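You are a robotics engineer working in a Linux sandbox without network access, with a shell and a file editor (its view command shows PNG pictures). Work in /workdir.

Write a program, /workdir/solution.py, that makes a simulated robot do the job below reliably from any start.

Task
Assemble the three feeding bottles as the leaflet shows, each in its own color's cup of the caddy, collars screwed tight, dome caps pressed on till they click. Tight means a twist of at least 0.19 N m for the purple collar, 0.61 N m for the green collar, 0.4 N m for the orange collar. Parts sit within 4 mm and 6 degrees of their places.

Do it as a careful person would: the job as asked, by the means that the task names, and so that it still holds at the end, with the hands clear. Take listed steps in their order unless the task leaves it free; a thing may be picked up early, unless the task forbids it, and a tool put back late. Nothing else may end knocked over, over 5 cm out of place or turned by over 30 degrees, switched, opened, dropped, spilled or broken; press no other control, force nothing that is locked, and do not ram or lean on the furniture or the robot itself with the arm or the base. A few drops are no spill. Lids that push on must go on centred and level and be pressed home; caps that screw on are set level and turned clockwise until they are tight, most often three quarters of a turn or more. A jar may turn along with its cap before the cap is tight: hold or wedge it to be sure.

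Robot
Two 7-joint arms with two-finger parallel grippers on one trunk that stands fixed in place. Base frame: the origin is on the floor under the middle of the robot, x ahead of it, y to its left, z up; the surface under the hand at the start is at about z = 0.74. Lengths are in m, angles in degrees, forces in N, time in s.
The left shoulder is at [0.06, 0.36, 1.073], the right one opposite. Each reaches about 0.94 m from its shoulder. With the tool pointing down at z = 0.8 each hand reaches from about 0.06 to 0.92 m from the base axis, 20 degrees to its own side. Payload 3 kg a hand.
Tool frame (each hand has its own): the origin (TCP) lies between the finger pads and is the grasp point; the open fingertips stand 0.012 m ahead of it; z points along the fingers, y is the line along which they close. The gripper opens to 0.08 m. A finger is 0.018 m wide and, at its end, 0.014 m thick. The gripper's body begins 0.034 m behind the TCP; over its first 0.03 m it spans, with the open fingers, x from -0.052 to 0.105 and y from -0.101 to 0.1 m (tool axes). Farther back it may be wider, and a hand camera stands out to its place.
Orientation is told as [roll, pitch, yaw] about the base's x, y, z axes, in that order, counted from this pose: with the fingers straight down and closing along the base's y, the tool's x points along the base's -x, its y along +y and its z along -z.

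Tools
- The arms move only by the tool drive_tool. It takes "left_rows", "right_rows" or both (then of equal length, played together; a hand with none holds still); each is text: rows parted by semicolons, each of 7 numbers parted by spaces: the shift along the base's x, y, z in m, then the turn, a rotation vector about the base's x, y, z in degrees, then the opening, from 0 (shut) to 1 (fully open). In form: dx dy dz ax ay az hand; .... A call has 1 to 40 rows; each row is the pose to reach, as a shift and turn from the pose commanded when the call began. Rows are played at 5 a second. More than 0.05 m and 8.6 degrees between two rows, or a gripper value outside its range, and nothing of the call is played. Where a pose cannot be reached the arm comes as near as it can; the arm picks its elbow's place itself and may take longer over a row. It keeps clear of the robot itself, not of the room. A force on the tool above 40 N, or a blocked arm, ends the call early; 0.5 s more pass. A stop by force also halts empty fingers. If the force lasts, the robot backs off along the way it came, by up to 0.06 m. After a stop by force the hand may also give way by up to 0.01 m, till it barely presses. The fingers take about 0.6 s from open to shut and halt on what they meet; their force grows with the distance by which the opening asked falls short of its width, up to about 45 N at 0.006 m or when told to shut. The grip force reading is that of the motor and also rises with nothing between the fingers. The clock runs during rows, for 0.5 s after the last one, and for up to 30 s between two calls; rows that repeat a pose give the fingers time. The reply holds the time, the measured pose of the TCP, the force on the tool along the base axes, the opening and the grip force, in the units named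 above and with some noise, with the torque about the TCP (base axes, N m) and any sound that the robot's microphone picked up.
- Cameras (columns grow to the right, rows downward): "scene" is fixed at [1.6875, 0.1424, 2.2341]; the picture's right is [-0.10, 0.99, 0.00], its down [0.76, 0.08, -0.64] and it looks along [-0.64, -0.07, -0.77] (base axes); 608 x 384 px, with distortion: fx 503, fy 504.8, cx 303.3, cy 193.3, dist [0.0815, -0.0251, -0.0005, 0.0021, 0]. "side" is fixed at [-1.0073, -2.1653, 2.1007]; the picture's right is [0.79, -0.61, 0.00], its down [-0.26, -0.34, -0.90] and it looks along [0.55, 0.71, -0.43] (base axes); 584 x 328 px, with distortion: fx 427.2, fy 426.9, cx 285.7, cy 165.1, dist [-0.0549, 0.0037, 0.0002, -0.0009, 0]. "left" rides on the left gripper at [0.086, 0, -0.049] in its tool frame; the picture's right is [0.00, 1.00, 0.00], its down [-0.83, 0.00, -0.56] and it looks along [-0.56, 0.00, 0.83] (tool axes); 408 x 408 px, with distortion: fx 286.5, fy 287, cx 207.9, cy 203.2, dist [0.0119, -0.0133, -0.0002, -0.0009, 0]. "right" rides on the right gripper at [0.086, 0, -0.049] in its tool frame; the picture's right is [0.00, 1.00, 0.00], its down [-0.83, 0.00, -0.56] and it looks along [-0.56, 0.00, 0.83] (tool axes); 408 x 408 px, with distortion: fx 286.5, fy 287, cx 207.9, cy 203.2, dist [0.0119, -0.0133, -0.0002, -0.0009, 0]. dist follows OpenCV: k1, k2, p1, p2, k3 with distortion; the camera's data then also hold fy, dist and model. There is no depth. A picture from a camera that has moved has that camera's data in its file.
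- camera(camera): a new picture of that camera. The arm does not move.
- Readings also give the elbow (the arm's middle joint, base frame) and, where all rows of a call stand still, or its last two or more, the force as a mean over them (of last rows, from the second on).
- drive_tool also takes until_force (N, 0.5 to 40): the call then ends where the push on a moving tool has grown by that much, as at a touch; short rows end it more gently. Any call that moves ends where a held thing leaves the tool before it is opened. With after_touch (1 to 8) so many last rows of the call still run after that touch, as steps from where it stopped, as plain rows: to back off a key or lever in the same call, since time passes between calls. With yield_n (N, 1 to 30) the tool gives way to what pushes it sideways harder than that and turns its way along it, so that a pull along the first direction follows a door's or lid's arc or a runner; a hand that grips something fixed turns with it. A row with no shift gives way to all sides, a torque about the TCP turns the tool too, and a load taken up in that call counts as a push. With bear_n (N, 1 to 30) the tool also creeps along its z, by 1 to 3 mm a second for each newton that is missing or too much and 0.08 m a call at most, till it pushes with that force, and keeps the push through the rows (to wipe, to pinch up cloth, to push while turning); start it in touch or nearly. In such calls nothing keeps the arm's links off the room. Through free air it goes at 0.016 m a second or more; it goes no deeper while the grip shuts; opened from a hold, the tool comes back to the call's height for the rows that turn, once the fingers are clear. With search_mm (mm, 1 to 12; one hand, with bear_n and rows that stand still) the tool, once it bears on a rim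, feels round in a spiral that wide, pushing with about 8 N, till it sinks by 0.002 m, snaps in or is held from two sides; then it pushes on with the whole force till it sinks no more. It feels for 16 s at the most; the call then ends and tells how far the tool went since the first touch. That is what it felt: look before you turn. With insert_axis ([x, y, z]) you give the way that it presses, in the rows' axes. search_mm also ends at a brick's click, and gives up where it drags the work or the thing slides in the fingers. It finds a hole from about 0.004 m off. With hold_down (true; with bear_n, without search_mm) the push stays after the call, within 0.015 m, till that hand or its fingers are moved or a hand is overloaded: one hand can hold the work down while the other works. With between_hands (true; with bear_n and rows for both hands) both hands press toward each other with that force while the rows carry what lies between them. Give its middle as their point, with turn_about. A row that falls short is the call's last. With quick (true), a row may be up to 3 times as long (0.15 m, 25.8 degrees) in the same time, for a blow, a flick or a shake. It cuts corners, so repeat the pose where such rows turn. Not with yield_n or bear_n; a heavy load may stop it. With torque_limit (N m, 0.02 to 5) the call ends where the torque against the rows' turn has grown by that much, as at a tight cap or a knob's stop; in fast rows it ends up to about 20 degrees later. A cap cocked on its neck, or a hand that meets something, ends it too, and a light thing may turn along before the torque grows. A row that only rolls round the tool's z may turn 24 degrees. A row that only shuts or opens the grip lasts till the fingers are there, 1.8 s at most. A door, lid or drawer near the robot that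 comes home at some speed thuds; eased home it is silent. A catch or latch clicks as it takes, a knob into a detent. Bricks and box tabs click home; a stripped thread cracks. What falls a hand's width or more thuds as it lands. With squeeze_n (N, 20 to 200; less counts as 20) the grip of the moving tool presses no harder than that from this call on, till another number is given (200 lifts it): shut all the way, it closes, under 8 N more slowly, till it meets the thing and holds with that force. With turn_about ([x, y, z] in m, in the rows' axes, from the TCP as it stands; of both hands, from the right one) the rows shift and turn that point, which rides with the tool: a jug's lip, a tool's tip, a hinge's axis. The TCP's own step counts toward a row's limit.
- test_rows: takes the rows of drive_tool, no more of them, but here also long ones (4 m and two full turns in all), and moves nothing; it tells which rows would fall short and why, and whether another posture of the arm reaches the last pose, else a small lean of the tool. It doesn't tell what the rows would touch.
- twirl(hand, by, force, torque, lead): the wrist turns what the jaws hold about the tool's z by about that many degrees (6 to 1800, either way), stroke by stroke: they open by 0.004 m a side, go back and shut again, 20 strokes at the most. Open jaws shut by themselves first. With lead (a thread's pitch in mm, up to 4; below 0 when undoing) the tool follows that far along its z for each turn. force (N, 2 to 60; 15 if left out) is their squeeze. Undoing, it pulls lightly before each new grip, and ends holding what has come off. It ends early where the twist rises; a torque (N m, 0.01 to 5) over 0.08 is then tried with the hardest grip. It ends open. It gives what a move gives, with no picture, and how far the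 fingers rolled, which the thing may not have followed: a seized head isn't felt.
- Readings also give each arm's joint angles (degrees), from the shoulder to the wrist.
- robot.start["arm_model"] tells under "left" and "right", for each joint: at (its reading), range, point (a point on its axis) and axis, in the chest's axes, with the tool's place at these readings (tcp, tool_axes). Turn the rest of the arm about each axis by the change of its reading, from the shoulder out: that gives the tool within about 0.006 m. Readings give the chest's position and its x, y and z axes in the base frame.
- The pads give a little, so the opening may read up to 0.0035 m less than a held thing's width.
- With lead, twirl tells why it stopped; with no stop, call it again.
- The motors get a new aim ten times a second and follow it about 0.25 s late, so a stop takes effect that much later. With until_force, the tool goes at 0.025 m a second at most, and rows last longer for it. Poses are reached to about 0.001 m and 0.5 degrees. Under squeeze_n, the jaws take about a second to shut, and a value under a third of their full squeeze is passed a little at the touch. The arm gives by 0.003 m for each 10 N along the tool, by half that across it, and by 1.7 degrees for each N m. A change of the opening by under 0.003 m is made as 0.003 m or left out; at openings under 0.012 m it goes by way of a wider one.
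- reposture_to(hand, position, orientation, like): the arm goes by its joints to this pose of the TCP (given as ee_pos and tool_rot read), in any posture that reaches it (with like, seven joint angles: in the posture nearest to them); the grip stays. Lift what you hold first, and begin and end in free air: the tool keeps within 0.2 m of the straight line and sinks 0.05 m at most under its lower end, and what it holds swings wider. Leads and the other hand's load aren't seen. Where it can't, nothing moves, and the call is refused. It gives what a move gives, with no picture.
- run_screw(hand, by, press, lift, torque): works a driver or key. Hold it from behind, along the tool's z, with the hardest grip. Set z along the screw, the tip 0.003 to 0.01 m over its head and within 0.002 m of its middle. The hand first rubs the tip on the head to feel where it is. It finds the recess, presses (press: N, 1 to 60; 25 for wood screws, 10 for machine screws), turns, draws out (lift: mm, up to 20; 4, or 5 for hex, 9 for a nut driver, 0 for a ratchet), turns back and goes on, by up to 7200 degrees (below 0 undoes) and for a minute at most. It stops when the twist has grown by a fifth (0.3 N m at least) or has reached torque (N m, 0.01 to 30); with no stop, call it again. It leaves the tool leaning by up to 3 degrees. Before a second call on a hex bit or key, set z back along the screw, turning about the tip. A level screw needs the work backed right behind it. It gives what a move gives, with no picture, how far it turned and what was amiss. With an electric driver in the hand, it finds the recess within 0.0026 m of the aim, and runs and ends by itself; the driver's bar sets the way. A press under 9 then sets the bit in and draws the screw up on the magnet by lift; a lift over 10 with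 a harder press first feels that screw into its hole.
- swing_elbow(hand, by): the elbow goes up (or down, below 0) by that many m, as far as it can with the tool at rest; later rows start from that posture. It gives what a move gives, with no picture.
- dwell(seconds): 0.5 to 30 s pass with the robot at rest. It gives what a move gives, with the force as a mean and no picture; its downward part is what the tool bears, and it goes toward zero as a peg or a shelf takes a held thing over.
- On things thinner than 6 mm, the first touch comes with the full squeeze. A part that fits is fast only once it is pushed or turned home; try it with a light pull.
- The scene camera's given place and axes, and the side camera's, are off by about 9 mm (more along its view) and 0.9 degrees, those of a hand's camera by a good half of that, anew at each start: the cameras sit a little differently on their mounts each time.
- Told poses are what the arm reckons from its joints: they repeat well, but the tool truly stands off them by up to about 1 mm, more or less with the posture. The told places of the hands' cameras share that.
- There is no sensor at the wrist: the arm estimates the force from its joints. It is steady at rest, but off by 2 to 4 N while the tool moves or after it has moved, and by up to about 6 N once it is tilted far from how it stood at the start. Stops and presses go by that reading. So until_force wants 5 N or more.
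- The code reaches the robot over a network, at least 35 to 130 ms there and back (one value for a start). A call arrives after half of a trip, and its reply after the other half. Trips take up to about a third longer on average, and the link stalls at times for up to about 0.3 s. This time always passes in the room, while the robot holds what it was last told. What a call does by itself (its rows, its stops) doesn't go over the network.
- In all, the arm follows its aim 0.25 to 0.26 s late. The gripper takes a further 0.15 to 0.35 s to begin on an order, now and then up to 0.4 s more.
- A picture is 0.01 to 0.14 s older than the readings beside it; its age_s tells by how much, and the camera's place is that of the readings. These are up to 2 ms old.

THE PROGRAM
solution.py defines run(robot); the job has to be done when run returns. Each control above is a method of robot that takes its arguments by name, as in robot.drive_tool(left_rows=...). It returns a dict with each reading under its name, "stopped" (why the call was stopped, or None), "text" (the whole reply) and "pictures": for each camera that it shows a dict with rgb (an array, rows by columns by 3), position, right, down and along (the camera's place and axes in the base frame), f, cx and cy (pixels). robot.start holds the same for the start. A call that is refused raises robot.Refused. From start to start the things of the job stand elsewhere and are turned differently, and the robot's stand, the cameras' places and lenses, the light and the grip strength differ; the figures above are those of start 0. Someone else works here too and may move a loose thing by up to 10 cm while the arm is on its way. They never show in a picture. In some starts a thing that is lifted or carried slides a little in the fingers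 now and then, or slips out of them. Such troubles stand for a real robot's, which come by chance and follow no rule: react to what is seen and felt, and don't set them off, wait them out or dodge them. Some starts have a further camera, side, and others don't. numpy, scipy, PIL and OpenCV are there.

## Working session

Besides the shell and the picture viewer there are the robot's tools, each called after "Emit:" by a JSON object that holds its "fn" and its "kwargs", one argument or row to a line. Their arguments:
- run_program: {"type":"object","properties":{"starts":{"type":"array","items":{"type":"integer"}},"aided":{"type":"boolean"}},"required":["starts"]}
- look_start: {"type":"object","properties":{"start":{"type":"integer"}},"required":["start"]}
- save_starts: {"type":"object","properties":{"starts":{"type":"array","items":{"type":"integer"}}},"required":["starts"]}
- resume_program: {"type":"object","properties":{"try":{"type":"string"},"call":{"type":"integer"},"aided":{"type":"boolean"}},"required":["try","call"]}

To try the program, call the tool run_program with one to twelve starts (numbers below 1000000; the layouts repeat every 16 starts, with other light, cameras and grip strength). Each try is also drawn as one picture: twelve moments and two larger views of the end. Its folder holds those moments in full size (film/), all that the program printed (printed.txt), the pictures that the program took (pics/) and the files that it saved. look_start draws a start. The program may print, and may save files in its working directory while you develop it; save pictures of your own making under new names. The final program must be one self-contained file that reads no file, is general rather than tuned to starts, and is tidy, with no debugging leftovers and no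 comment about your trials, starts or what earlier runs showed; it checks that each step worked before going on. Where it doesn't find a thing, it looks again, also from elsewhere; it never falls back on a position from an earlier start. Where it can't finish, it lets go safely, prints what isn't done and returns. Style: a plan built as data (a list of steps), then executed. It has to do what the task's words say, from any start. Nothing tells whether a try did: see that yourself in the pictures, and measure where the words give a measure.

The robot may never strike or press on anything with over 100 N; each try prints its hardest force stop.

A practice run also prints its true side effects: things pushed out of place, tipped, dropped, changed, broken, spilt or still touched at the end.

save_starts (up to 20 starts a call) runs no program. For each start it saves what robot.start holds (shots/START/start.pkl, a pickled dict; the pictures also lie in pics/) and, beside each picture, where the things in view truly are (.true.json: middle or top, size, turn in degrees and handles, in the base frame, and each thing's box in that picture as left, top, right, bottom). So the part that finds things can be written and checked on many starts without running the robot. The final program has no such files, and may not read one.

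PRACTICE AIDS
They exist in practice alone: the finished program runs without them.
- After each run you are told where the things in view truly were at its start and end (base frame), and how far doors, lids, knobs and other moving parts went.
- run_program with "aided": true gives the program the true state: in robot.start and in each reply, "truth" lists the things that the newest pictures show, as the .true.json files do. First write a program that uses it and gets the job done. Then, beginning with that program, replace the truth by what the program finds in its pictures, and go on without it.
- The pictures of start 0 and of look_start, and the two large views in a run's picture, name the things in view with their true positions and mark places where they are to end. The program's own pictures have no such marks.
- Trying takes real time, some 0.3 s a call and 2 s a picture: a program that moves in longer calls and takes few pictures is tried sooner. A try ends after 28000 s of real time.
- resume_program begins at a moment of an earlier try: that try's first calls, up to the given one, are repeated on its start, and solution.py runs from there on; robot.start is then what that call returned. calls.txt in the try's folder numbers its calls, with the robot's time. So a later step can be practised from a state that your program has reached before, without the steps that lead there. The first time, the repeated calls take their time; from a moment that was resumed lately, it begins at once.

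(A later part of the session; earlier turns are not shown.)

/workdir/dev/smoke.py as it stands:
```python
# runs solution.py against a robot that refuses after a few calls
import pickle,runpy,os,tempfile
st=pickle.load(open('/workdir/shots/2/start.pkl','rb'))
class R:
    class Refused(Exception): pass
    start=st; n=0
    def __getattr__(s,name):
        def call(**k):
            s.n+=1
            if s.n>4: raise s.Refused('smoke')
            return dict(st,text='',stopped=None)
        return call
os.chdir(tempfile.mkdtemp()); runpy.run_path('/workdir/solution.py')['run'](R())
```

```bash
cd /workdir; sed -n 520,976p dev/src/60_job.py
```

```text
            point, thing.axis = thing.at(height), unit(thing.axis - skew * arm.axes[:, 1])
            thing.base = point - height * thing.axis
        self.hold(arm, [thing])
        self.failed.pop()

    def shut(self, arm, thing, squeeze):
        width = self.width(thing, arm.pose) * (1.0 - thing.shape.give)
        self.mover.jaws(arm, 0.0, squeeze_n=squeeze)
        if abs(arm.width - width) > (0.016 if thing.fallen else 0.0045):
            raise Setback(f'the fingers do not hold the {thing}')

    def let_go(self, arm):
        for thing in self.held(arm):
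            thing.pinch = None
        arm.load = []
        self.mover.release(arm, arm.width + 0.016)

    def see_held(self, arm, view):
        """Measure how the load sits in the fingers: as taken or lower, unless it plainly isn't."""
        held, (ahead, across, along) = self.held(arm), arm.axes.T
        slid, swung = [thing.copy() for thing in held], [thing.copy() for thing in held]
        others = self.things(held)
        for span, turn in ((0.009, 12.0), (0.003, 3.0)):
            shifts = [Freedom(across, 0.003), Freedom(along, span)]
            swing = [Freedom(across, turn, arm.pos)]
            fit(slid, [view], shifts + swing * (len(held) > 1), slid + others)
            fit(swung, [view], shifts + swing + [Freedom(ahead, span)], swung + others)
        best = swung if swung[0].score > slid[0].score + 0.15 else slid
        if best[0].score >= FAIR_FIT:
            for thing, copy in zip(held, best):
                thing.take_place_of(copy)
            self.hold(arm, held)

    def upright_pose(self, arm, base, yaw):
        """The pose at which the load stands upright with its base at this point."""
        pitch = upright_pitch(arm.load[0])
        return np.array([*(base - tool_axes(yaw, pitch) @ arm.load[0][1]), yaw, pitch])

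    def free_spot(self, arm, takers):
        """The pose at which the arm best sets its load down, to be taken up well again."""
        thing, (left, pitch, height) = arm.load[0][0], best_release(arm.load[0])
        carried = as_carried(arm.load[0], pitch)
        others = self.finished_pile() + self.things([thing, *self.on_caddy()])
        points, depth = self.ground.inland()
        room = np.min([plate_distance(self.cups, points) - 0.04]
                      + [np.linalg.norm((points - other.middle)[:, :2], axis=1)
                         - (0.08 if other.shape.sleeve else 0.03) for other in others], axis=0)
        costs = (np.linalg.norm(points - thing.middle, axis=1) + 1.5 * np.maximum(0.18 - depth, 0.0)
                 + 8.0 * np.maximum((0.12 if thing.fallen else 0.075) - room, 0.0))
        for point in points[np.argsort(costs)]:
            upright = Thing(*thing.sort, point)

            def pose_for(yaw):
                shift = Rotation.from_euler('z', yaw, degrees=True).apply(carried.middle)
                return pose_at(point - shift, TABLE + height, yaw, pitch)

            if left <= 45.0 and not any(
                    taker.slack(pose_at(point, TABLE, 0.0)) > 0.02 + 0.13 * thing.fallen
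                    and self.grasp(taker, upright, things=others) for taker in takers):
                continue
            for _, pose in self.good_yaws(arm, pose_for, arm.width + 0.016, upright, [], others):
                axis = heading(pose[3] + bearing(carried.axis))
                base = on_table(point, thing.shape.radius) - thing.shape.middle * axis
                if left <= 45.0 or self.turning_grasp(Thing(*thing.sort, base, axis), others, 15.0):
                    return pose
        raise Setback(f'there is no free place for the {thing}')

    def set_down(self, arm, takers):
        """Put the load on a free part of the table, as upright as the hand allows."""
        thing = self.held(arm)[0]
        self.rise(arm, self.cruise(arm))
        self.see_held(arm, self.look(arm))
        pose = self.free_spot(arm, takers)
        self.come_over(arm, pose)
        self.expect_no_change(self.look(arm))
        self.descend(arm, raised(pose, 0.014))
        spare = pose[2] - TABLE - hand_depth(pose[4]) - 0.001
        self.lower(arm, raised(pose, -np.clip(spare, 0.0, 0.008)))
        self.let_go(arm)
        if thing.lean < 45.0:
            thing.base, thing.axis = on_table(thing.base), UP
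        self.rise(arm, self.cruise(arm))

    def shift(self, thing, takers):
        """Move a thing to a free place; else a neighbour that is in the way; else shove it."""
        hemmed_in = not self.any_grasp(thing) and self.any_grasp(thing, self.on_caddy())
        movable = self.loose if hemmed_in else [thing]
        for other in sorted(movable, key=lambda other: apart(other, thing)):
            if apart(other, thing) < 0.15 and (grasp := self.any_grasp(other)):
                fallen = other.fallen
                self.take(grasp[0], other, grasp[1])
                self.set_down(grasp[0], takers if other is thing else self.arms)
                if fallen:
                    self.find_again(other)
                return
        self.shove(thing)

    def shove_start(self, thing, way, far):
        """The arm and the pose from which shut fingers can push a thing this way, or None."""
        options = []
        heights = (0.05, 0.025, 0.075, 0.098) if thing.shape.sleeve else (thing.shape.middle,)
        for height, up, side, pitch in itertools.product(
                heights, (0.0, 0.012, 0.022), (0, 90, 180, 270), (0.0, -20.0, 20.0)):
            point = thing.at(height)
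            z = max(point[2] + up, TABLE + hand_depth(pitch) + 0.005)
            pose = pose_at(point, z, way + side, pitch)
            hand = hand_points(0.0) @ tool_axes(*pose[3:]).T
            while np.min(thing.distance(pose[:3] + hand)) < 0.003:
                pose = advanced(pose, -0.004, way)
            for arm in self.arms if z < thing.bounds[1] - 0.002 else ():
                start = pose_at(pose, z, nearest_turn(pose[3], np.mean(arm.yaws(point))), pitch)
                path = [advanced(start, share * far, way) for share in (0.0, 0.5, 1.0)]
                if all(self.allowed(arm, at) and self.clearance(arm, at, 0.0, [thing]) > 0.003
                       for at in path):
                    options.append((abs(height - heights[0]) + up + abs(pitch) / 1000
                                    + 0.05 * self.failures(start), arm, start))
        return min(options, key=lambda option: option[0])[1:] if options else None

    def shove(self, thing):
        """Push a thing that no grasp can take to where one can."""
        spine = thing.base + np.outer(np.linspace(0.2, 0.8, 4) * thing.shape.height, thing.axis)
        room = min(thing.shape.radius, np.min(self.gap(spine, [thing]))) - 0.004
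        ways = bearing(thing.axis) + np.arange(0.0, 360.0, 30.0)
        for far, way in itertools.product((0.04, 0.08, 0.13), ways):
            moved = Thing(*thing.sort, thing.base + 0.8 * far * heading(way), thing.axis)
            swept = np.vstack([spine + by * heading(way) for by in far * np.linspace(0.1, 1.1, 8)])
            if (np.min(self.gap(swept, [thing])) > room and self.ground.holds(swept).all()
                    and self.any_grasp(moved, self.things([thing]))
                    and (option := self.shove_start(thing, way, far))):
                break
        else:
            raise Setback(f'the {thing} cannot be reached')
        arm, start = option
        arm.opening = 0.0
        self.failed.append(start)
        self.come_over(arm, start)
        self.expect_no_change(self.look(arm))
        self.descend(arm, start)
        self.mover.push(arm, advanced(start, far, way), until_force=15.0)
        self.mover.move(arm, advanced(arm.pose, -0.006, way))
        self.rise(arm, self.cruise(arm))
        arm.opening, thing.base = 1.0, moved.base
        self.find_again(thing)

    def fetch(self, kind, colour):
        """Take a part with an arm that can work over its cup, by way of the table if need be."""
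        cup = self.cup(colour)
        takers = self.serving(cup.base)
        for _ in range(7):
            parts = [thing for thing in self.loose if thing.sort == seated(kind, colour, UP).sort]
            if not takers or not parts:
                raise Setback(f'the {cup} is out of reach' if parts else f'no {kind} is in sight')
            options = [(option[0] + 3.0 * apart(thing, cup) - arm.slack(option[1]),
                        option[1], arm, thing)
                       for arm, thing in itertools.product(takers, parts)
                       if not thing.fallen and (option := self.grasp(arm, thing))]
            if options:
                _, pose, arm, thing = min(options, key=lambda option: option[0])
                self.take(arm, thing, pose)
                return arm, thing
            self.shift(next((thing for thing in parts if self.any_grasp(thing)), parts[0]), takers)
        raise Setback(f'the {kind} cannot be taken upright')

    # ---- putting a part on the caddy

    def aim_point(self, view, kind, colour, held):
        """Where the axis of the cup, or of what stands in it, is seen."""
        if kind == 'bottle':
            copies = self.fit_caddy([view], 0.008, 4.0, colour, self.loose + held)
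            if copies[0].score < 0.35:
                raise Setback('the caddy is not where it was')
            for thing, copy in zip(self.on_caddy(), copies):
                thing.take_place_of(copy)
            return self.cup(colour).base
        below = {'nipple': ['bottle'], 'collar': ['bottle', 'nipple'], 'dome': ['collar']}[kind]
        marks = [self.stacks[colour][name] for name in below]
        if not all([self.sight(view, mark, 0.006) for mark in marks]):
            raise Setback(f'the {colour} bottle is not as it was left')
        return np.mean([mark.base for mark in marks], axis=0)

    def yaw_over(self, arm, pose_for, width, pile, held=()):
        """The best yaw for working on top of a cup and what is piled in it."""
        options = self.good_yaws(arm, pose_for, width, pile[-1], [*pile, *held])
        if not options:
            raise Setback(f'there is no room for the hand over the {pile[0]}')
        return options[0][1][3]

    def put_on(self, arm, colour):
        """Line the load up over its place and lower it till it touches."""
        held, cup = self.held(arm), self.cup(colour)
        kind = PARTS[layer(held[0].kind)]
        pile = [cup, *(thing for thing in self.stacks[colour].values() if thing not in held)]
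        top = max(thing.bounds[1] for thing in pile)
        rest = TABLE + KINDS[kind].seat + {'collar': THREAD_RISE, 'dome': 0.007}.get(kind, 0.0)
        first_touch = {'bottle': top, 'nipple': top, 'collar': rest + 0.009}.get(kind, rest)

        def pose_for(point, z, yaw):
            return self.upright_pose(arm, np.array([*point[:2], z]), yaw)

        yaw = self.yaw_over(arm, lambda yaw: pose_for(cup.base, rest, yaw), arm.width + 0.016,
                            pile, held)
        hover = top + 0.03
        home = rest + {'bottle': 0.006, 'collar': 0.01}.get(kind, 0.003)
        self.travel(arm, arm.drawn_in(pose_for(pile[-1].base, hover, yaw)))
        for _ in range(3):
            view = self.look(arm)
            self.see_held(arm, view)
            point = self.aim_point(view, kind, colour, held)
            self.mover.move(arm, pose_for(point, top + 0.006, yaw), step=0.02)
            self.mover.settle(arm, pose_for(point, first_touch + 0.006, yaw))
            if self.feel_in(arm, pose_for(point, rest - 0.01, yaw), home):
                return
            self.mover.move(arm, arm.drawn_in(pose_for(point, hover, yaw)), step=0.02, hold=1)
        raise Setback(f'the {held[0]} does not go into its place')

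    def feel_in(self, arm, goal, home):
        """Lower the load till its base is below home, trying beside the goal where it hangs."""
        self.lower(arm, goal)
        way = bearing(arm.pos - goal[:3])
        for far, turn in NUDGES:
            if self.held(arm)[0].base[2] < home:
                break
            beside = advanced(goal, far, way + turn)
            self.mover.move(arm, pose_at(beside, arm.pos[2] + 0.004, *goal[3:]), hold=3)
            self.lower(arm, beside)
        return self.held(arm)[0].base[2] < home

    def sits(self, thing, colour, views, above):
        """Whether the views show a part level, centred and low enough over its cup."""
        seat, others = TABLE + thing.shape.seat + above, self.things([thing])
        level = Thing(*thing.sort, np.array([*thing.base[:2], seat]))
        fit([level], views, sliding(0.005), others)
        free = level.copy()
        if not thing.shape.sleeve:
            fit([free], views, sliding(0.006) + [Freedom(UP, 0.009)], others)
        right = (free.score > FAIR_FIT and abs(free.base[2] - seat) < 0.0035
                 and apart(level, self.cup(colour)) < 0.007)
        if right:
            thing.take_place_of(level)
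        return right

    def inspect(self, thing, colour, above):
        """Whether a part sits right, as views from three sides show it."""
        arm = self.nearest_arm(colour)
        views = self.look_about(arm, self.cup(colour).base, self.cruise(arm), ASIDE)
        self.find_caddy(views)
        return self.sits(thing, colour, views, above)

    def check_seat(self, arm, thing, colour, above=0.0):
        """Look at a part that the hand has let go, and more closely if that leaves a doubt."""
        self.rise(arm, thing.bounds[1] + (0.06 if thing.shape.sleeve else 0.035))
        if not (self.sits(thing, colour, [self.look(arm)], above)
                or self.inspect(thing, colour, above)):
            raise Setback(f'the {thing} does not sit right')

    def clear_cup(self, kind, colour, above=0.0):
        """Move away what has fallen onto the caddy. Returns the part due if it sits right."""
        due, there = seated(kind, colour, self.cup(colour).base), None
        column = self.cup(colour).base + np.outer(np.linspace(0.03, 0.16, 14), UP)
        for thing in list(self.loose):
            if thing.sort == due.sort and not thing.fallen and apart(thing, due) < 0.01:
                there = thing
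            elif thing.bounds[0] > TABLE + 0.007 or np.min(thing.distance(column)) < 0.035:
                self.shift(thing, self.arms)
        return there if there and self.inspect(there, colour, above) else None

    def seat(self, kind, colour):
        """Put a part in its place over a cup, unless it is there already."""
        above = THREAD_RISE if kind == 'collar' else 0.0
        thing = self.clear_cup(kind, colour, above)
        if thing is None:
            arm, thing = self.fetch(kind, colour)
            self.put_on(arm, colour)
            self.let_go(arm)
            self.check_seat(arm, thing, colour, above)
        self.stack(thing, colour)

    def cap(self, colour):
        """Put the dome on, unless it lies there already, and press it till it clicks."""
        if 'dome' not in self.stacks[colour]:
            there, clicks = self.clear_cup('dome', colour), self.mover.clicks
            arm, dome = self.fetch('dome', colour)
            if not there:
                self.put_on(arm, colour)
            self.mover.jaws(arm, 0.0, squeeze_n=FIRM)
            if self.mover.clicks == clicks:
                self.press(arm, 38.0 if there else 30.0)
            self.ease_off(arm)
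            self.let_go(arm)
            if self.mover.clicks == clicks:
                raise Setback(f'the {dome} has not clicked')
            self.stack(dome, colour)
        self.check_seat(self.nearest_arm(colour), self.stacks[colour]['dome'], colour)

    def press(self, arm, force):
        """Press down step by step till the force is there, or till something clicks."""
        start, idle, clicks = arm.pos[2], arm.force[2], self.mover.clicks
        for _ in range(18):
            stop = self.mover.push(arm, raised(arm.aim, -0.0025), hold=1)
            if (stop or self.mover.clicks > clicks or arm.force[2] - idle > force
                    or arm.pos[2] < start - 0.014):
                break

    def ease_off(self, arm):
        """Take the pressure off without lifting."""
        self.mover.push(arm, pose_at(arm.aim, arm.pos[2], *arm.aim[3:]), step=0.01, hold=1)

    # ---- screwing

    def nearest_arm(self, colour):
        cup = self.cup(colour)
        arms = self.serving(cup.base)
        if not arms:
            raise Setback(f'the {colour} cup is out of reach')
        return min(arms, key=lambda arm: np.linalg.norm((arm.pos - cup.base)[:2]))

    def grip_collar(self, arm, colour, yaw, rise=0.0):
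        """Look at the collar from where the hand is, turn to the yaw and take it firmly."""
        collar = self.stacks[colour]['collar']
        arm.opening = (2 * collar.shape.radius + 0.014) / JAW_SPAN
        above = pose_at(collar.base, TABLE + 0.178, arm.pose[3])
        if np.linalg.norm((arm.pos - above[:3])[:2]) > 0.01:
            self.travel(arm, pose_at(above, above[2], yaw))
        else:
            self.mover.move(arm, above, step=0.02)
            self.mover.spin(arm, yaw)
        if not self.sight(self.look(arm), collar, 0.006, rise):
            raise Setback(f'the {collar} is not where it was')
        self.mover.move(arm, pose_at(collar.base, COLLAR_GRIP_Z + 0.02, yaw), step=0.02)
        self.mover.settle(arm, pose_at(collar.base, COLLAR_GRIP_Z + 0.001, yaw))
        self.shut(arm, collar, FIRM)

    def run_down(self, colour):
        """Screw the collar down to its seat, pressing so that the bottle stays put."""
        arm, collar = self.nearest_arm(colour), self.stacks[colour]['collar']
        low, high = np.add(arm.yaws(collar.base), (15.0, -15.0))
        lead = THREAD_PITCH * (high - low) / 360.0
        for _ in range(5):
            self.grip_collar(arm, colour, high, THREAD_RISE)
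            self.press(arm, 10.0)
            turned = pose_at(arm.aim, arm.aim[2] - lead / 2, low)
            stop = self.mover.push(arm, turned, turn=15.0, hold=1)
            self.ease_off(arm)
            self.let_go(arm)
            if stop:
                raise Setback(stop)
            collar.base = collar.base - lead * UP
            if collar.base[2] < TABLE + collar.shape.seat:
                break
        self.check_seat(arm, collar, colour)

    def tighten(self, colour):
        """Lift the bottle by its collar, hold it with the other hand, twist, and put it back."""
        if not self.stacks[colour]:
            self.seat('assembly', colour)
        arm, stack = self.nearest_arm(colour), self.stacks[colour]
        holder, body = self.mover.other(arm), list(stack.values())
        yaw = self.yaw_over(arm, lambda yaw: pose_at(stack['collar'].base, COLLAR_GRIP_Z, yaw),
                            0.07, [self.cup(colour), *body])
        self.grip_collar(arm, colour, yaw)
        for thing in body:
            thing.base = np.array([*stack['collar'].base[:2], thing.base[2]])
        self.hold(arm, body)
        self.mover.move(arm, raised(arm.pose, 0.04), step=0.01)
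        self.travel(arm, mirrored(arm, STATION))
        self.see_held(arm, self.look(arm))
        bottle, way = stack['bottle'], arm.sign * 75.0
        grip = np.array([*(bottle.at(0.04) - 0.003 * heading(way)), way, -90.0])
        path = [advanced(grip, -0.15, way) + [0, 0, 0.05, 0, 45.0], advanced(grip, -0.10, way)]
        holder.opening = 1.0
        for pose in path:
            self.mover.move(holder, pose)
        try:
            self.mover.move(holder, grip, step=0.02, hold=1)
            self.shut(holder, bottle, FIRM)
            twist = self.twist(arm, holder, TIGHT[colour] + TIGHT_MARGIN)
        finally:
            self.mover.release(holder, JAW_SPAN)
            for pose in [*path[::-1], mirrored(holder, PARK)]:
                self.mover.move(holder, pose)
        self.put_back(arm, colour)
        if twist < TIGHT[colour] + TIGHT_MARGIN:
            raise Setback(f'the {colour} collar is not tight')

    def put_back(self, arm, colour):
        stack = self.stacks[colour]
        self.put_on(arm, colour)
        self.let_go(arm)
        for thing in stack.values():
            thing.base, thing.axis = on_table(thing.base, thing.shape.seat), UP
        self.check_seat(arm, stack['collar'], colour)

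    def twist(self, arm, holder, goal):
        """Turn the collar in small steps till both arms feel the twist. Returns the most felt."""
        def felt():
            return (arm.torque[2] - holder.torque[2]) / 2

        self.mover.push(arm, arm.aim, hold=3)
        idle, twist, most = felt(), 0.0, 0.0
        while most < goal and arm.aim[3] > arm.yaws(arm.pos)[0] + 10.0:
            turn = np.clip((goal + 0.1 - twist) / 0.25, 1.0, 4.0)
            if self.mover.push(arm, arm.aim - [0, 0, 0, turn, 0], hold=3):
                break
            twist = felt() - idle
            most = max(most, twist)
        self.mover.push(arm, arm.aim + [0, 0, 0, max(twist, 0.0) / 0.5, 0], hold=1)
        return most

    # ---- making room, and getting out of trouble

    def finished_pile(self, colours=COLOURS):
        """The caddy as it will stand once these bottles are assembled."""
        return self.cups + [seated(kind, colour, self.cup(colour).base)
                            for colour in colours for kind in PARTS]

    def make_room(self, colour):
        """Move aside the small parts that the hand could not take once this bottle is assembled."""
        pile = self.finished_pile(COLOURS[:COLOURS.index(colour) + 1])
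        small = [thing for thing in self.loose if not thing.shape.sleeve]
        for thing in small:
            later = pile + [other for other in small if other is not thing]
            if not self.any_grasp(thing, later) and self.any_grasp(thing):
                self.shift(thing, self.arms)

    def still_holds(self, arm):
        for _ in range(2 if arm.load else 0):
            self.mover.jaws(arm, 0.0)
        return arm.holds()

    def free_hand(self, arm):
        """Put down what the arm still holds, if need be where it was taken, and park the arm."""
        if len(arm.load) > 1:
            self.hold(arm, [self.unstack(self.held(arm)[0].colour)])
        held = self.held(arm)
        for _ in range(2):
            if self.still_holds(arm):
                with contextlib.suppress(Setback):
                    self.set_down(arm, self.arms)
        if self.still_holds(arm):
            self.come_over(arm, arm.origin)
            self.lower(arm, arm.origin)
        if arm.load or arm.opening == 0.0:
            self.let_go(arm)
        for thing in held:
            self.lose(thing)
        arm.opening = max(arm.opening, 0.6)
        self.park(arm)

    def recover(self):
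        """After a setback: empty both hands and look for everything anew."""
        for arm in sorted(self.arms, key=lambda arm: len(arm.load)):
            self.free_hand(arm)
        self.take_stock()

    # ---- the caddy

    def bring_caddy(self):
```

```bash
cd /workdir; ls runs/045_start306 runs/045_start306/pics | head -80; sed -n 1,90p runs/045_start306/calls.txt; cat dev/mk.sh; cat dev/hook.py
```

```text
runs/045_start306:
calls.txt
film
film.png
pics
printed.txt
solution.py

runs/045_start306/pics:
000_left.json
000_left.png
000_right.json
000_right.png
000_scene.json
000_scene.png
000_side.json
000_side.png
004_left.json
004_left.png
005_right.json
005_right.png
008_left.json
008_left.png
009_right.json
009_right.png
013_left.json
013_left.png
014_right.json
014_right.png
022_left.json
022_left.png
025_left.json
025_left.png
030_left.json
030_left.png
039_right.json
039_right.png
043_right.json
043_right.png
047_right.json
047_right.png
050_right.json
050_right.png
056_right.json
056_right.png
061_left.json
061_left.png
062_right.json
062_right.png
065_left.json
065_left.png
066_right.json
066_right.png
070_left.json
070_left.png
071_right.json
071_right.png
079_left.json
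079_left.png
082_left.json
082_left.png
087_left.json
087_left.png
090_left.json
090_left.png
095_left.json
095_left.png
1000_left.json
1000_left.png
1003_left.json
1003_left.png
1011_left.json
1011_left.png
1027_left.json
1027_left.png
105_left.json
105_left.png
109_left.json
109_left.png
110_right.json
1 1.0 s drive_tool
2 1.7 s drive_tool
3 3.5 s drive_tool
4 3.5 s camera
5 3.6 s camera
6 6.8 s drive_tool
7 6.8 s camera
8 6.9 s camera
9 11.7 s drive_tool
10 12.7 s drive_tool
11 12.7 s camera
12 12.8 s camera
13 16.1 s drive_tool
14 26.1 s swing_elbow
15 29.3 s drive_tool
16 30.2 s drive_tool
17 31.2 s drive_tool
18 31.2 s camera
19 33.2 s drive_tool
20 34.2 s drive_tool
21 34.2 s camera
22 36.4 s drive_tool
23 37.8 s drive_tool
24 38.7 s drive_tool
25 38.8 s camera
26 39.5 s drive_tool
27 42.9 s drive_tool
28 44.4 s swing_elbow
29 48.3 s drive_tool
30 49.2 s drive_tool
31 50.9 s drive_tool
32 51.0 s camera
33 53.0 s drive_tool
34 53.9 s drive_tool
35 54.0 s camera
36 56.1 s drive_tool
37 57.5 s drive_tool
38 58.5 s drive_tool
39 58.5 s camera
40 66.7 s drive_tool
41 66.7 s camera
42 71.0 s drive_tool
43 72.3 s drive_tool
44 73.7 s drive_tool
45 75.0 s drive_tool
46 75.1 s camera
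47 76.3 s drive_tool
48 80.6 s drive_tool
49 82.4 s drive_tool
50 82.4 s camera
51 82.5 s camera
52 85.7 s drive_tool
53 85.7 s camera
54 85.8 s camera
55 90.6 s drive_tool
56 91.5 s drive_tool
57 91.6 s camera
58 91.7 s camera
59 94.6 s drive_tool
60 96.7 s reposture_to
61 101.2 s drive_tool
62 102.2 s drive_tool
63 103.1 s drive_tool
64 103.2 s camera
65 105.2 s drive_tool
66 106.3 s drive_tool
67 106.3 s camera
68 108.5 s drive_tool
69 109.9 s drive_tool
70 111.2 s drive_tool
71 111.3 s camera
72 117.8 s drive_tool
73 117.8 s camera
74 122.7 s drive_tool
75 124.0 s drive_tool
76 125.4 s drive_tool
77 125.4 s camera
78 126.9 s drive_tool
79 129.2 s drive_tool
80 131.0 s drive_tool
81 134.5 s drive_tool
82 137.0 s drive_tool
83 138.7 s drive_tool
84 140.1 s drive_tool
85 140.1 s camera
86 145.2 s drive_tool
87 146.9 s drive_tool
88 147.0 s camera
89 147.0 s camera
90 150.2 s drive_tool
#!/bin/sh
# mk.sh [final | "CHAOS dict" max seed]
cd /workdir/dev
if [ "$1" = final ]; then cat src/*.py > ../solution.py; else cat src/*.py rec.py hook.py > ../solution.py; printf "CHAOS=${1:-None}\nCHAOS_MAX=${2:-0}\nCHAOS_SEED=${3:-0}\n" >> ../solution.py; fi
python -c "import ast;ast.parse(open('/workdir/solution.py').read())" && wc -l ../solution.py
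python -m pyflakes ../solution.py 2>/dev/null | head
python smoke.py 2>&1 | tail -3 | cut -c1-200

import traceback as _tb
_run=run
def _tp(rob,t):
    T=rob.shots[-1]['truth'] if rob.shots else None
    if not T: return ''
    key={'bottle':'feeding','assembly':'feeding','cup':'caddy'}.get(t.kind,t.kind); c=t.at(0.053 if t.shape.sleeve else t.shape.height/2)
    C=[x for x in T if key in x['name'] and (t.kind in('nipple','cup') or t.colour in x['name'])]
    if not C: return 'true:-'
    x=min(C,key=lambda x:np.linalg.norm(np.array(x['centre'])-c)); p=np.array(x['centre'],float)
    if t.kind=='cup': p=p+(COLOURS.index(t.colour)-1)*CUP_PITCH*heading(x['yaw']); p[2]=c[2]
    return f"err={np.round((c-p)*1000,1)} tilt={x['tilt']}"
def run(robot):
    rob=_Rec(robot)
    def D(t): return f'{t} {np.round(t.base,4)} lean={t.lean:.1f} s={t.score:.2f} {_tp(rob,t)}'
    def wrap(name,after=None):
        fn=getattr(Job,name)
        def w(self,*a,**k):
            if after is None: rob.tag=name; rob.log('==',name,*[str(x) if not isinstance(x,Arm) else x.side for x in a if not isinstance(x,(np.ndarray,list))])
            try: r=fn(self,*a,**k)
            except Setback as e:
                if not getattr(e,'told',0): rob.log('!! setback in',name,e); e.told=1
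                raise
            except Exception as e:
                if not getattr(e,'told',0): rob.log('!! EXC in',name,repr(e),_tb.format_exc()); e.told=1
                raise
            if after: rob.log('  --',name,after(self,r,*a))
            return r
        setattr(Job,name,w)
    if not getattr(Job,'wrapped',0):
        Job.wrapped=1
        for n in('seat','run_down','tighten','bring_caddy','set_down','take','put_on','cap','press','recover','shift','shove'):
            if hasattr(Job,n): wrap(n)
        wrap('survey',lambda j,r:'\n     '.join(['']+[D(t) for t in j.things()]+[str(np.round(a.mount,4)) for a in j.arms]+[str(np.round(j.ground.foot[10:-10:6],2).tolist())]))
        wrap('take_stock',lambda j,r:f'{len(j.loose)} loose, missing {j.missing} cup '+D(j.cups[1]))
        wrap('examine',lambda j,r,p,c:f'{r} {c} {np.round(p,3)} '+(D(j.loose[-1]) if r else ''))
        wrap('align_cameras',lambda j,r:str([np.round(np.r_[a.mount[:3]*1000,np.degrees(a.mount[3:])],2).tolist() for a in j.arms]))
        wrap('sight',lambda j,r,v,t,*a:f'{r} '+D(t))
        wrap('see_held',lambda j,r,a,v:D(a.load[0][0])+f' in tool {np.round(a.load[0][1]*1000,1)} {np.round(np.degrees(a.load[0][2][:2]),1)}')
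        wrap('aim_point',lambda j,r,v,k,c,h:f'{np.round(r,4)} '+(D(j.cup(c)) if k=='bottle' else ''))
        wrap('sits',lambda j,r,t,c,v,*x:f'{r} {len(v)}v '+D(t))
        wrap('twist',lambda j,r,*a:f'{r:.2f}')
    if CHAOS and 'stop' in CHAOS:
        globals().setdefault('_bp',build_plan); globals()['build_plan']=lambda:_bp()[:CHAOS['stop']]
    if CHAOS:
        rng=np.random.default_rng(int(abs(robot.start['left_ee_pos'][0])*1e4)+CHAOS_SEED); cross=getattr(Mover,'cross0',Mover.cross); Mover.cross0=cross; left=[CHAOS_MAX]
        def slip(self,arm,goal):
            if arm.load and left[0] and rng.random()<CHAOS.get('assembly' if len(arm.load)>1 else arm.load[0][0].kind,0) and not arm.load[0][0].fallen and abs(goal[4])<3 and np.linalg.norm((goal-arm.aim)[:2])>0.05:
                left[0]-=1; arm.rebase(); line=[arm.drawn_in(p) for p in arm.line(goal,0.04,7.)]; k=int(max(0,rng.random()*1.5-0.5)*len(line)) if CHAOS_SEED<100 else int(len(line)*rng.uniform(0.65,0.95)); line=(line+[goal]*3)[:k+3]
                if k>36: return cross(self,arm,goal)
                rows=arm.rows(line).split(';'); w=(arm.width+0.006)/0.08
                rows=[r if i<k else ' '.join(r.split()[:6]+[str(w)]) for i,r in enumerate(rows)]
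                arm.read(self.robot.drive_tool(**{arm.side+'_rows':';'.join(rows)}),line[-1][3]); arm.rebase()
                rob.log('** dropped',*[str(l[0]) for l in arm.load],k,'of',len(line)); raise Setback(f'test drop of {arm.load[0][0]} {len(arm.load)}')
            cross(self,arm,goal)
        Mover.cross=slip
    import builtins
    def _p(*a):
        rob.log('PRINT',*a)
        if str(a[0]).startswith(('Done','Not done')): builtins.print(str(a[0])[:150],f'({rob.setbacks} setbacks)')
        else: rob.setbacks+=1
    globals()['print']=_p; rob.setbacks=0
    dif=getattr(Job,'dif0',Job.differences); Job.dif0=dif
    def _d(self,view):
        P=list(dif(self,view))
        if P: rob.log('  -- differences',np.round(P,3).tolist(),'tool',np.round(view.tool[0],2))
        return P
    Job.differences=_d
    try: _run(rob)
    except Exception: rob.log(_tb.format_exc()); builtins.print(_tb.format_exc()[-300:])
    finally: rob.save()
```

```bash
cd /workdir; for d in runs/*_start*; do s=${d##*start}; if [ $((s % 16)) -eq 2 ]; then echo "== $d"; grep -i -E "caddy" $d/printed.txt | head -8; fi; done; ls shots; cat dev/plan.py | head -60
```

```text
== runs/015_start18
== runs/029_start2
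== runs/039_start2
== runs/040_start2
== runs/041_start2
== runs/042_start210
== runs/044_start226
== runs/044_start242
== runs/045_start306
caddy within reach: something on the table has been moved
caddy within reach: the caddy has not come near enough
0
1
10
11
12
13
14
15
2
3
4
5
6
7
8
9
# planning only, with true places
from off import *
import json
class R:
    Refused=Exception
    def __init__(s,n): s.start=pickle.load(open(f'/workdir/shots/{n}/start.pkl','rb'))
class G(Ground):
    def __init__(s,leaf):
        s.xs,s.ys=(np.arange(lo,hi,CELL) for lo,hi in AREA.T)
        s.cells=np.stack(np.meshgrid(s.xs,s.ys,[TABLE],indexing='ij'),-1)[:,:,0]
        c=np.array(leaf['centre']); al=heading(leaf['yaw']); n=np.cross(UP,al); n*=np.sign(n[0])
        f=c-n*0.0965; s.foot=np.where(np.abs(s.ys-f[1])<0.22,f[0]+(s.ys-f[1])*al[0]/al[1],1.05)
        s.top=(s.cells[...,0]>0.3)&(np.abs(s.cells[...,1])<0.55)&(s.cells[...,0]<s.foot[None])
LEAF={}
for r in RUNS:
    for sh in pickle.load(open(r+'/shots.pkl','rb')):
        for t in sh['truth'] or []:
            if t['name']=='leaflet': LEAF[int(r.split('start')[1])%16]=t
print({k:(v['centre'],v['yaw']) for k,v in LEAF.items()})
for n in eval(sys.argv[1]):
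    T={}
    for f in glob.glob(f'/workdir/shots/{n}/pics/*.true.json'):
        d=json.load(open(f)); d=d if isinstance(d,list) else d['things']
        for t in d: T[(t['name'],tuple(t.get('centre',t.get('middle'))))]=dict(t,centre=t.get('centre',t.get('middle')),tilt=0)
    T=list(T.values()); j=Job(R(n)); th=truths(T); j.cups=[t for t in th if t.kind=='cup']; j.loose=[t for t in th if t.kind!='cup']
    j.ground=G(([t for t in T if t['name']=='leaflet']+[LEAF.get(n,dict(centre=[1.0,0,0.87],yaw=-90))])[0]); out=[]; t0=time.time()
    def take(arm,thing,pose,sq=0):
        out.append(f'{arm.side[0].upper()}:{thing}'+(f'@{pose[4]:.0f}' if pose[4] else '')+(f'(room {j.clearance(arm,pose,j.opening(thing,pose),[thing])*1000:.0f})' if j.clearance(arm,pose,j.opening(thing,pose),[thing])<0.008 else ''))
        arm.pos=pose[:3]; arm.axes=tool_axes(*pose[3:]); arm.pose=pose; j.hold(arm,[thing])
    def set_down(arm,takers):
        thing=arm.load[0][0]; pose=j.free_spot(arm,takers); arm.pos=pose[:3]; arm.axes=tool_axes(*pose[3:]); j.carry(arm); arm.load=[]; thing.axis=UP; thing.pinch=None
        out.append(f'->{thing.base[:2]}')
    j.take=take; j.set_down=set_down
    print(n,len(j.loose),[''.join(a.side[0] for a in j.serving(c.base)) for c in j.cups])
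    if not all(j.serving(c.base) for c in j.cups): continue
    try:
        for kind in PARTS:
            for col in COLOURS:
                if kind=='bottle':
                    k=len(out); j.make_room(col)
                    if len(out)>k: out.insert(k,'ROOM')
                k=len(out); arm,th=j.fetch(kind,col); arm.load=[]; th.pinch=None
                if len(out)==k+1 and 'room' not in out[-1]: out.pop()
                j.loose.remove(th); th.base=np.array([*j.cup(col).base[:2],TABLE+th.shape.seat]); j.stacks[col][kind]=th
    except Setback as e: out.append(f'!! {e}')
    print('    ',' '.join(out),f'{time.time()-t0:.0f}s')
```

```bash
cd /workdir; for r in 042_start210 044_start226 044_start242 041_start2; do echo "=== $r"; ls runs/$r; grep -n -A14 "== bring_caddy" runs/$r/log.txt | cut -c1-220; done
```

```text
=== 042_start210
calls.txt
film
film.png
log.txt
pics
printed.txt
shots.pkl
solution.py
66:== bring_caddy
67-== shift nipple
68-== take right nipple
69-#39 [66] R 14r p=[0.7185, 0.0567, 0.8877] r=[-0.1, 0.2, 32.4] F=[-0.2, -0.3, -1.0] Tz=-0.02 w=0.047 q=[28, 56, 7, 58, -7, 66, 3] 
70-#40 pic 12 right
71-  -- sight True nipple [0.7184 0.0574 0.74  ] lean=0.0 s=0.73 err=[0.4 1.4 0.6] tilt=0
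72-#41 [70] R 19r p=[0.7182, 0.0575, 0.816] r=[-0.1, 0.2, 32.4] F=[-1.3, -0.2, -0.2] Tz=0.03 w=0.047 q=[28, 63, 7, 57, -7, 60, 3] {'until_force': 10.0}
73-#42 [72] R 4r p=[0.7183, 0.0576, 0.8148] r=[-0.1, 0.1, 32.4] F=[-1.1, -0.1, -0.8] Tz=-0.03 w=0.047 q=[28, 63, 7, 57, -7, 60, 3] 
74-#43 [73] R 4r p=[0.7182, 0.0576, 0.8157] r=[-0.1, 0.2, 32.4] F=[-1.1, -0.2, -0.8] Tz=-0.07 w=0.047 q=[28, 63, 7, 58, -7, 60, 3] 
75-#44 pic 13 right
76-  -- sight True nipple [0.7185 0.0573 0.74  ] lean=0.0 s=0.65 err=[0.5 1.3 0.6] tilt=0
77-#45 [74] R 4r p=[0.7189, 0.0571, 0.8154] r=[-0.1, 0.2, 32.4] F=[-1.8, -0.5, -1.3] Tz=-0.1 w=0.047 q=[28, 63, 7, 57, -7, 60, 3] 
78-#46 [78] R 14r p=[0.7186, 0.0572, 0.7627] r=[-0.1, 0.1, 32.4] F=[0.2, -1.4, 0.7] Tz=-0.07 w=0.047 q=[29, 69, 6, 54, -7, 58, 3] {'until_force': 6.0}
79-#47 [80] R 4r p=[0.7187, 0.0573, 0.7628] r=[-0.1, 0.1, 32.4] F=[0.3, -1.4, 0.6] Tz=-0.07 w=0.0267 q=[29, 69, 6, 54, -7, 58, 3] {'squeeze_n': 20}
80-== set_down right
=== 044_start226
calls.txt
film
film.png
log.txt
pics
printed.txt
shots.pkl
solution.py
67:== bring_caddy
68-== shift nipple
69-== take right nipple
70-#40 [65] R 14r p=[0.7173, 0.0546, 0.8881] r=[0.1, -0.2, 32.4] F=[0.8, 0.1, -0.3] Tz=-0.16 w=0.0471 q=[27, 55, 8, 60, -7, 64, 3] 
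71-#41 pic 12 right
72-  -- sight True nipple [0.7177 0.0551 0.74  ] lean=0.0 s=0.89 err=[-0.3 -0.9  0.6] tilt=0
73-#42 [70] R 19r p=[0.7179, 0.055, 0.8155] r=[0.2, -0.2, 32.3] F=[1.1, -1.4, 1.0] Tz=-0.07 w=0.0471 q=[28, 62, 8, 59, -8, 59, 3] {'until_force': 10.0}
74-#43 [71] R 4r p=[0.7179, 0.055, 0.8156] r=[0.2, -0.2, 32.3] F=[1.1, -1.3, 0.9] Tz=-0.08 w=0.0471 q=[28, 62, 8, 59, -8, 59, 3] 
75-#44 pic 13 right
76-  -- sight True nipple [0.7176 0.0553 0.74  ] lean=0.0 s=0.80 err=[-0.4 -0.7  0.6] tilt=0
77-#45 [73] R 4r p=[0.7178, 0.056, 0.8143] r=[0.2, -0.2, 32.3] F=[0.9, -1.4, 0.9] Tz=-0.01 w=0.0471 q=[28, 62, 8, 59, -8, 59, 3] 
78-#46 [74] R 4r p=[0.7171, 0.0548, 0.8155] r=[0.2, -0.2, 32.3] F=[0.4, 0.2, 0.6] Tz=-0.05 w=0.0471 q=[28, 62, 8, 60, -8, 59, 3] 
79-#47 [76] R 4r p=[0.7181, 0.0549, 0.8155] r=[0.2, -0.2, 32.3] F=[0.6, -0.1, 1.1] Tz=-0.11 w=0.0471 q=[28, 62, 8, 59, -8, 59, 3] 
80-#48 [79] R 14r p=[0.7171, 0.0554, 0.7625] r=[0.2, -0.2, 32.3] F=[0.8, -0.7, 0.4] Tz=0.23 w=0.0471 q=[28, 68, 7, 56, -8, 56, 3] {'until_force': 6.0}
81-#49 [81] R 4r p=[0.7172, 0.0553, 0.7627] r=[0.2, -0.2, 32.3] F=[0.6, -0.7, 0.4] Tz=0.22 w=0.026 q=[28, 68, 7, 56, -8, 56, 3] {'squeeze_n': 20}
=== 044_start242
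calls.txt
film
film.png
log.txt
pics
printed.txt
shots.pkl
solution.py
67:== bring_caddy
68-== shift nipple
69-== take right nipple
70-#40 [66] R 14r p=[0.7177, 0.0561, 0.887] r=[0.2, 0.0, 32.3] F=[2.3, 0.9, -1.3] Tz=0.04 w=0.047 q=[30, 56, 5, 59, -4, 65, 2] 
71-#41 pic 12 right
72-  -- sight True nipple [0.7192 0.0562 0.74  ] lean=0.0 s=0.95 err=[1.2 0.2 0.6] tilt=0
73-#42 [70] R 18r p=[0.7193, 0.0569, 0.8157] r=[0.2, 0.0, 32.2] F=[1.4, 1.7, -0.3] Tz=0.03 w=0.047 q=[30, 63, 4, 57, -4, 60, 2] {'until_force': 10.0}
74-#43 [71] R 4r p=[0.7194, 0.0559, 0.8159] r=[0.2, 0.0, 32.2] F=[1.7, 2.4, -1.3] Tz=-0.03 w=0.047 q=[30, 63, 4, 58, -4, 60, 2] 
75-#44 [73] R 4r p=[0.7193, 0.0559, 0.8149] r=[0.2, 0.0, 32.2] F=[0.4, 0.8, -0.1] Tz=0.02 w=0.047 q=[30, 63, 4, 58, -4, 60, 2] 
76-#45 [74] R 4r p=[0.7193, 0.0559, 0.8148] r=[0.2, 0.0, 32.2] F=[0.3, 0.7, -0.1] Tz=0.02 w=0.047 q=[30, 63, 4, 58, -4, 60, 2] 
77-#46 pic 13 right
78-  -- sight True nipple [0.7194 0.0563 0.74  ] lean=0.0 s=0.85 err=[1.4 0.3 0.6] tilt=0
79-#47 [76] R 4r p=[0.7192, 0.0568, 0.8156] r=[0.2, 0.0, 32.2] F=[1.8, -0.1, -0.5] Tz=-0.01 w=0.047 q=[30, 63, 4, 57, -4, 60, 2] 
80-#48 [77] R 4r p=[0.7192, 0.0568, 0.8157] r=[0.2, 0.0, 32.2] F=[1.8, -0.1, -0.5] Tz=-0.02 w=0.047 q=[30, 63, 4, 57, -4, 60, 2] 
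81-#49 [78] R 4r p=[0.7193, 0.056, 0.8147] r=[0.2, 0.0, 32.2] F=[0.9, 0.5, 0.3] Tz=0.05 w=0.047 q=[30, 63, 4, 58, -4, 60, 2] 
=== 041_start2
calls.txt
film
film.png
log.txt
pics
printed.txt
shots.pkl
solution.py
67:== bring_caddy
68-== shift nipple
69-== take right nipple
70-#40 [66] R 14r p=[0.7194, 0.0563, 0.8879] r=[0.0, 0.3, 32.3] F=[-0.5, -0.2, -0.2] Tz=0.14 w=0.047 q=[25, 57, 13, 58, -12, 66, 4] 
71-#41 pic 12 right
72-  -- sight True nipple [0.7197 0.0564 0.74  ] lean=0.0 s=0.93 err=[1.7 0.4 0.7] tilt=0
73-#42 [71] R 19r p=[0.7199, 0.0563, 0.8152] r=[0.0, 0.2, 32.2] F=[-2.0, -1.4, 2.1] Tz=0.13 w=0.047 q=[26, 64, 12, 57, -12, 61, 5] {'until_force': 10.0}
74-#43 [72] R 4r p=[0.7198, 0.0562, 0.8153] r=[0.0, 0.3, 32.2] F=[-2.3, -1.6, 2.1] Tz=0.14 w=0.047 q=[26, 64, 12, 57, -12, 61, 5] 
75-#44 pic 13 right
76-  -- sight True nipple [0.7199 0.0561 0.74  ] lean=0.0 s=0.84 err=[1.9 0.1 0.7] tilt=0
77-#45 [74] R 4r p=[0.7198, 0.0562, 0.8153] r=[0.0, 0.3, 32.2] F=[-1.9, -1.4, 2.0] Tz=0.14 w=0.047 q=[26, 64, 12, 57, -12, 61, 5] 
78-#46 [77] R 14r p=[0.7201, 0.0561, 0.762] r=[0.0, 0.3, 32.2] F=[0.3, -1.0, 1.6] Tz=-0.06 w=0.047 q=[26, 70, 11, 53, -12, 58, 4] {'until_force': 6.0}
79-#47 [80] R 4r p=[0.7201, 0.0561, 0.7621] r=[0.0, 0.3, 32.2] F=[-0.2, -1.0, 1.4] Tz=-0.05 w=0.0267 q=[26, 70, 11, 53, -12, 58, 4] {'squeeze_n': 20}
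80-== set_down right
81-#48 [81] R 3r p=[0.7196, 0.0563, 0.8903] r=[0.0, 0.3, 32.2] F=[0.2, 0.9, -2.6] Tz=0.07 w=0.0267 q=[26, 57, 12, 57, -11, 67, 4] 
```

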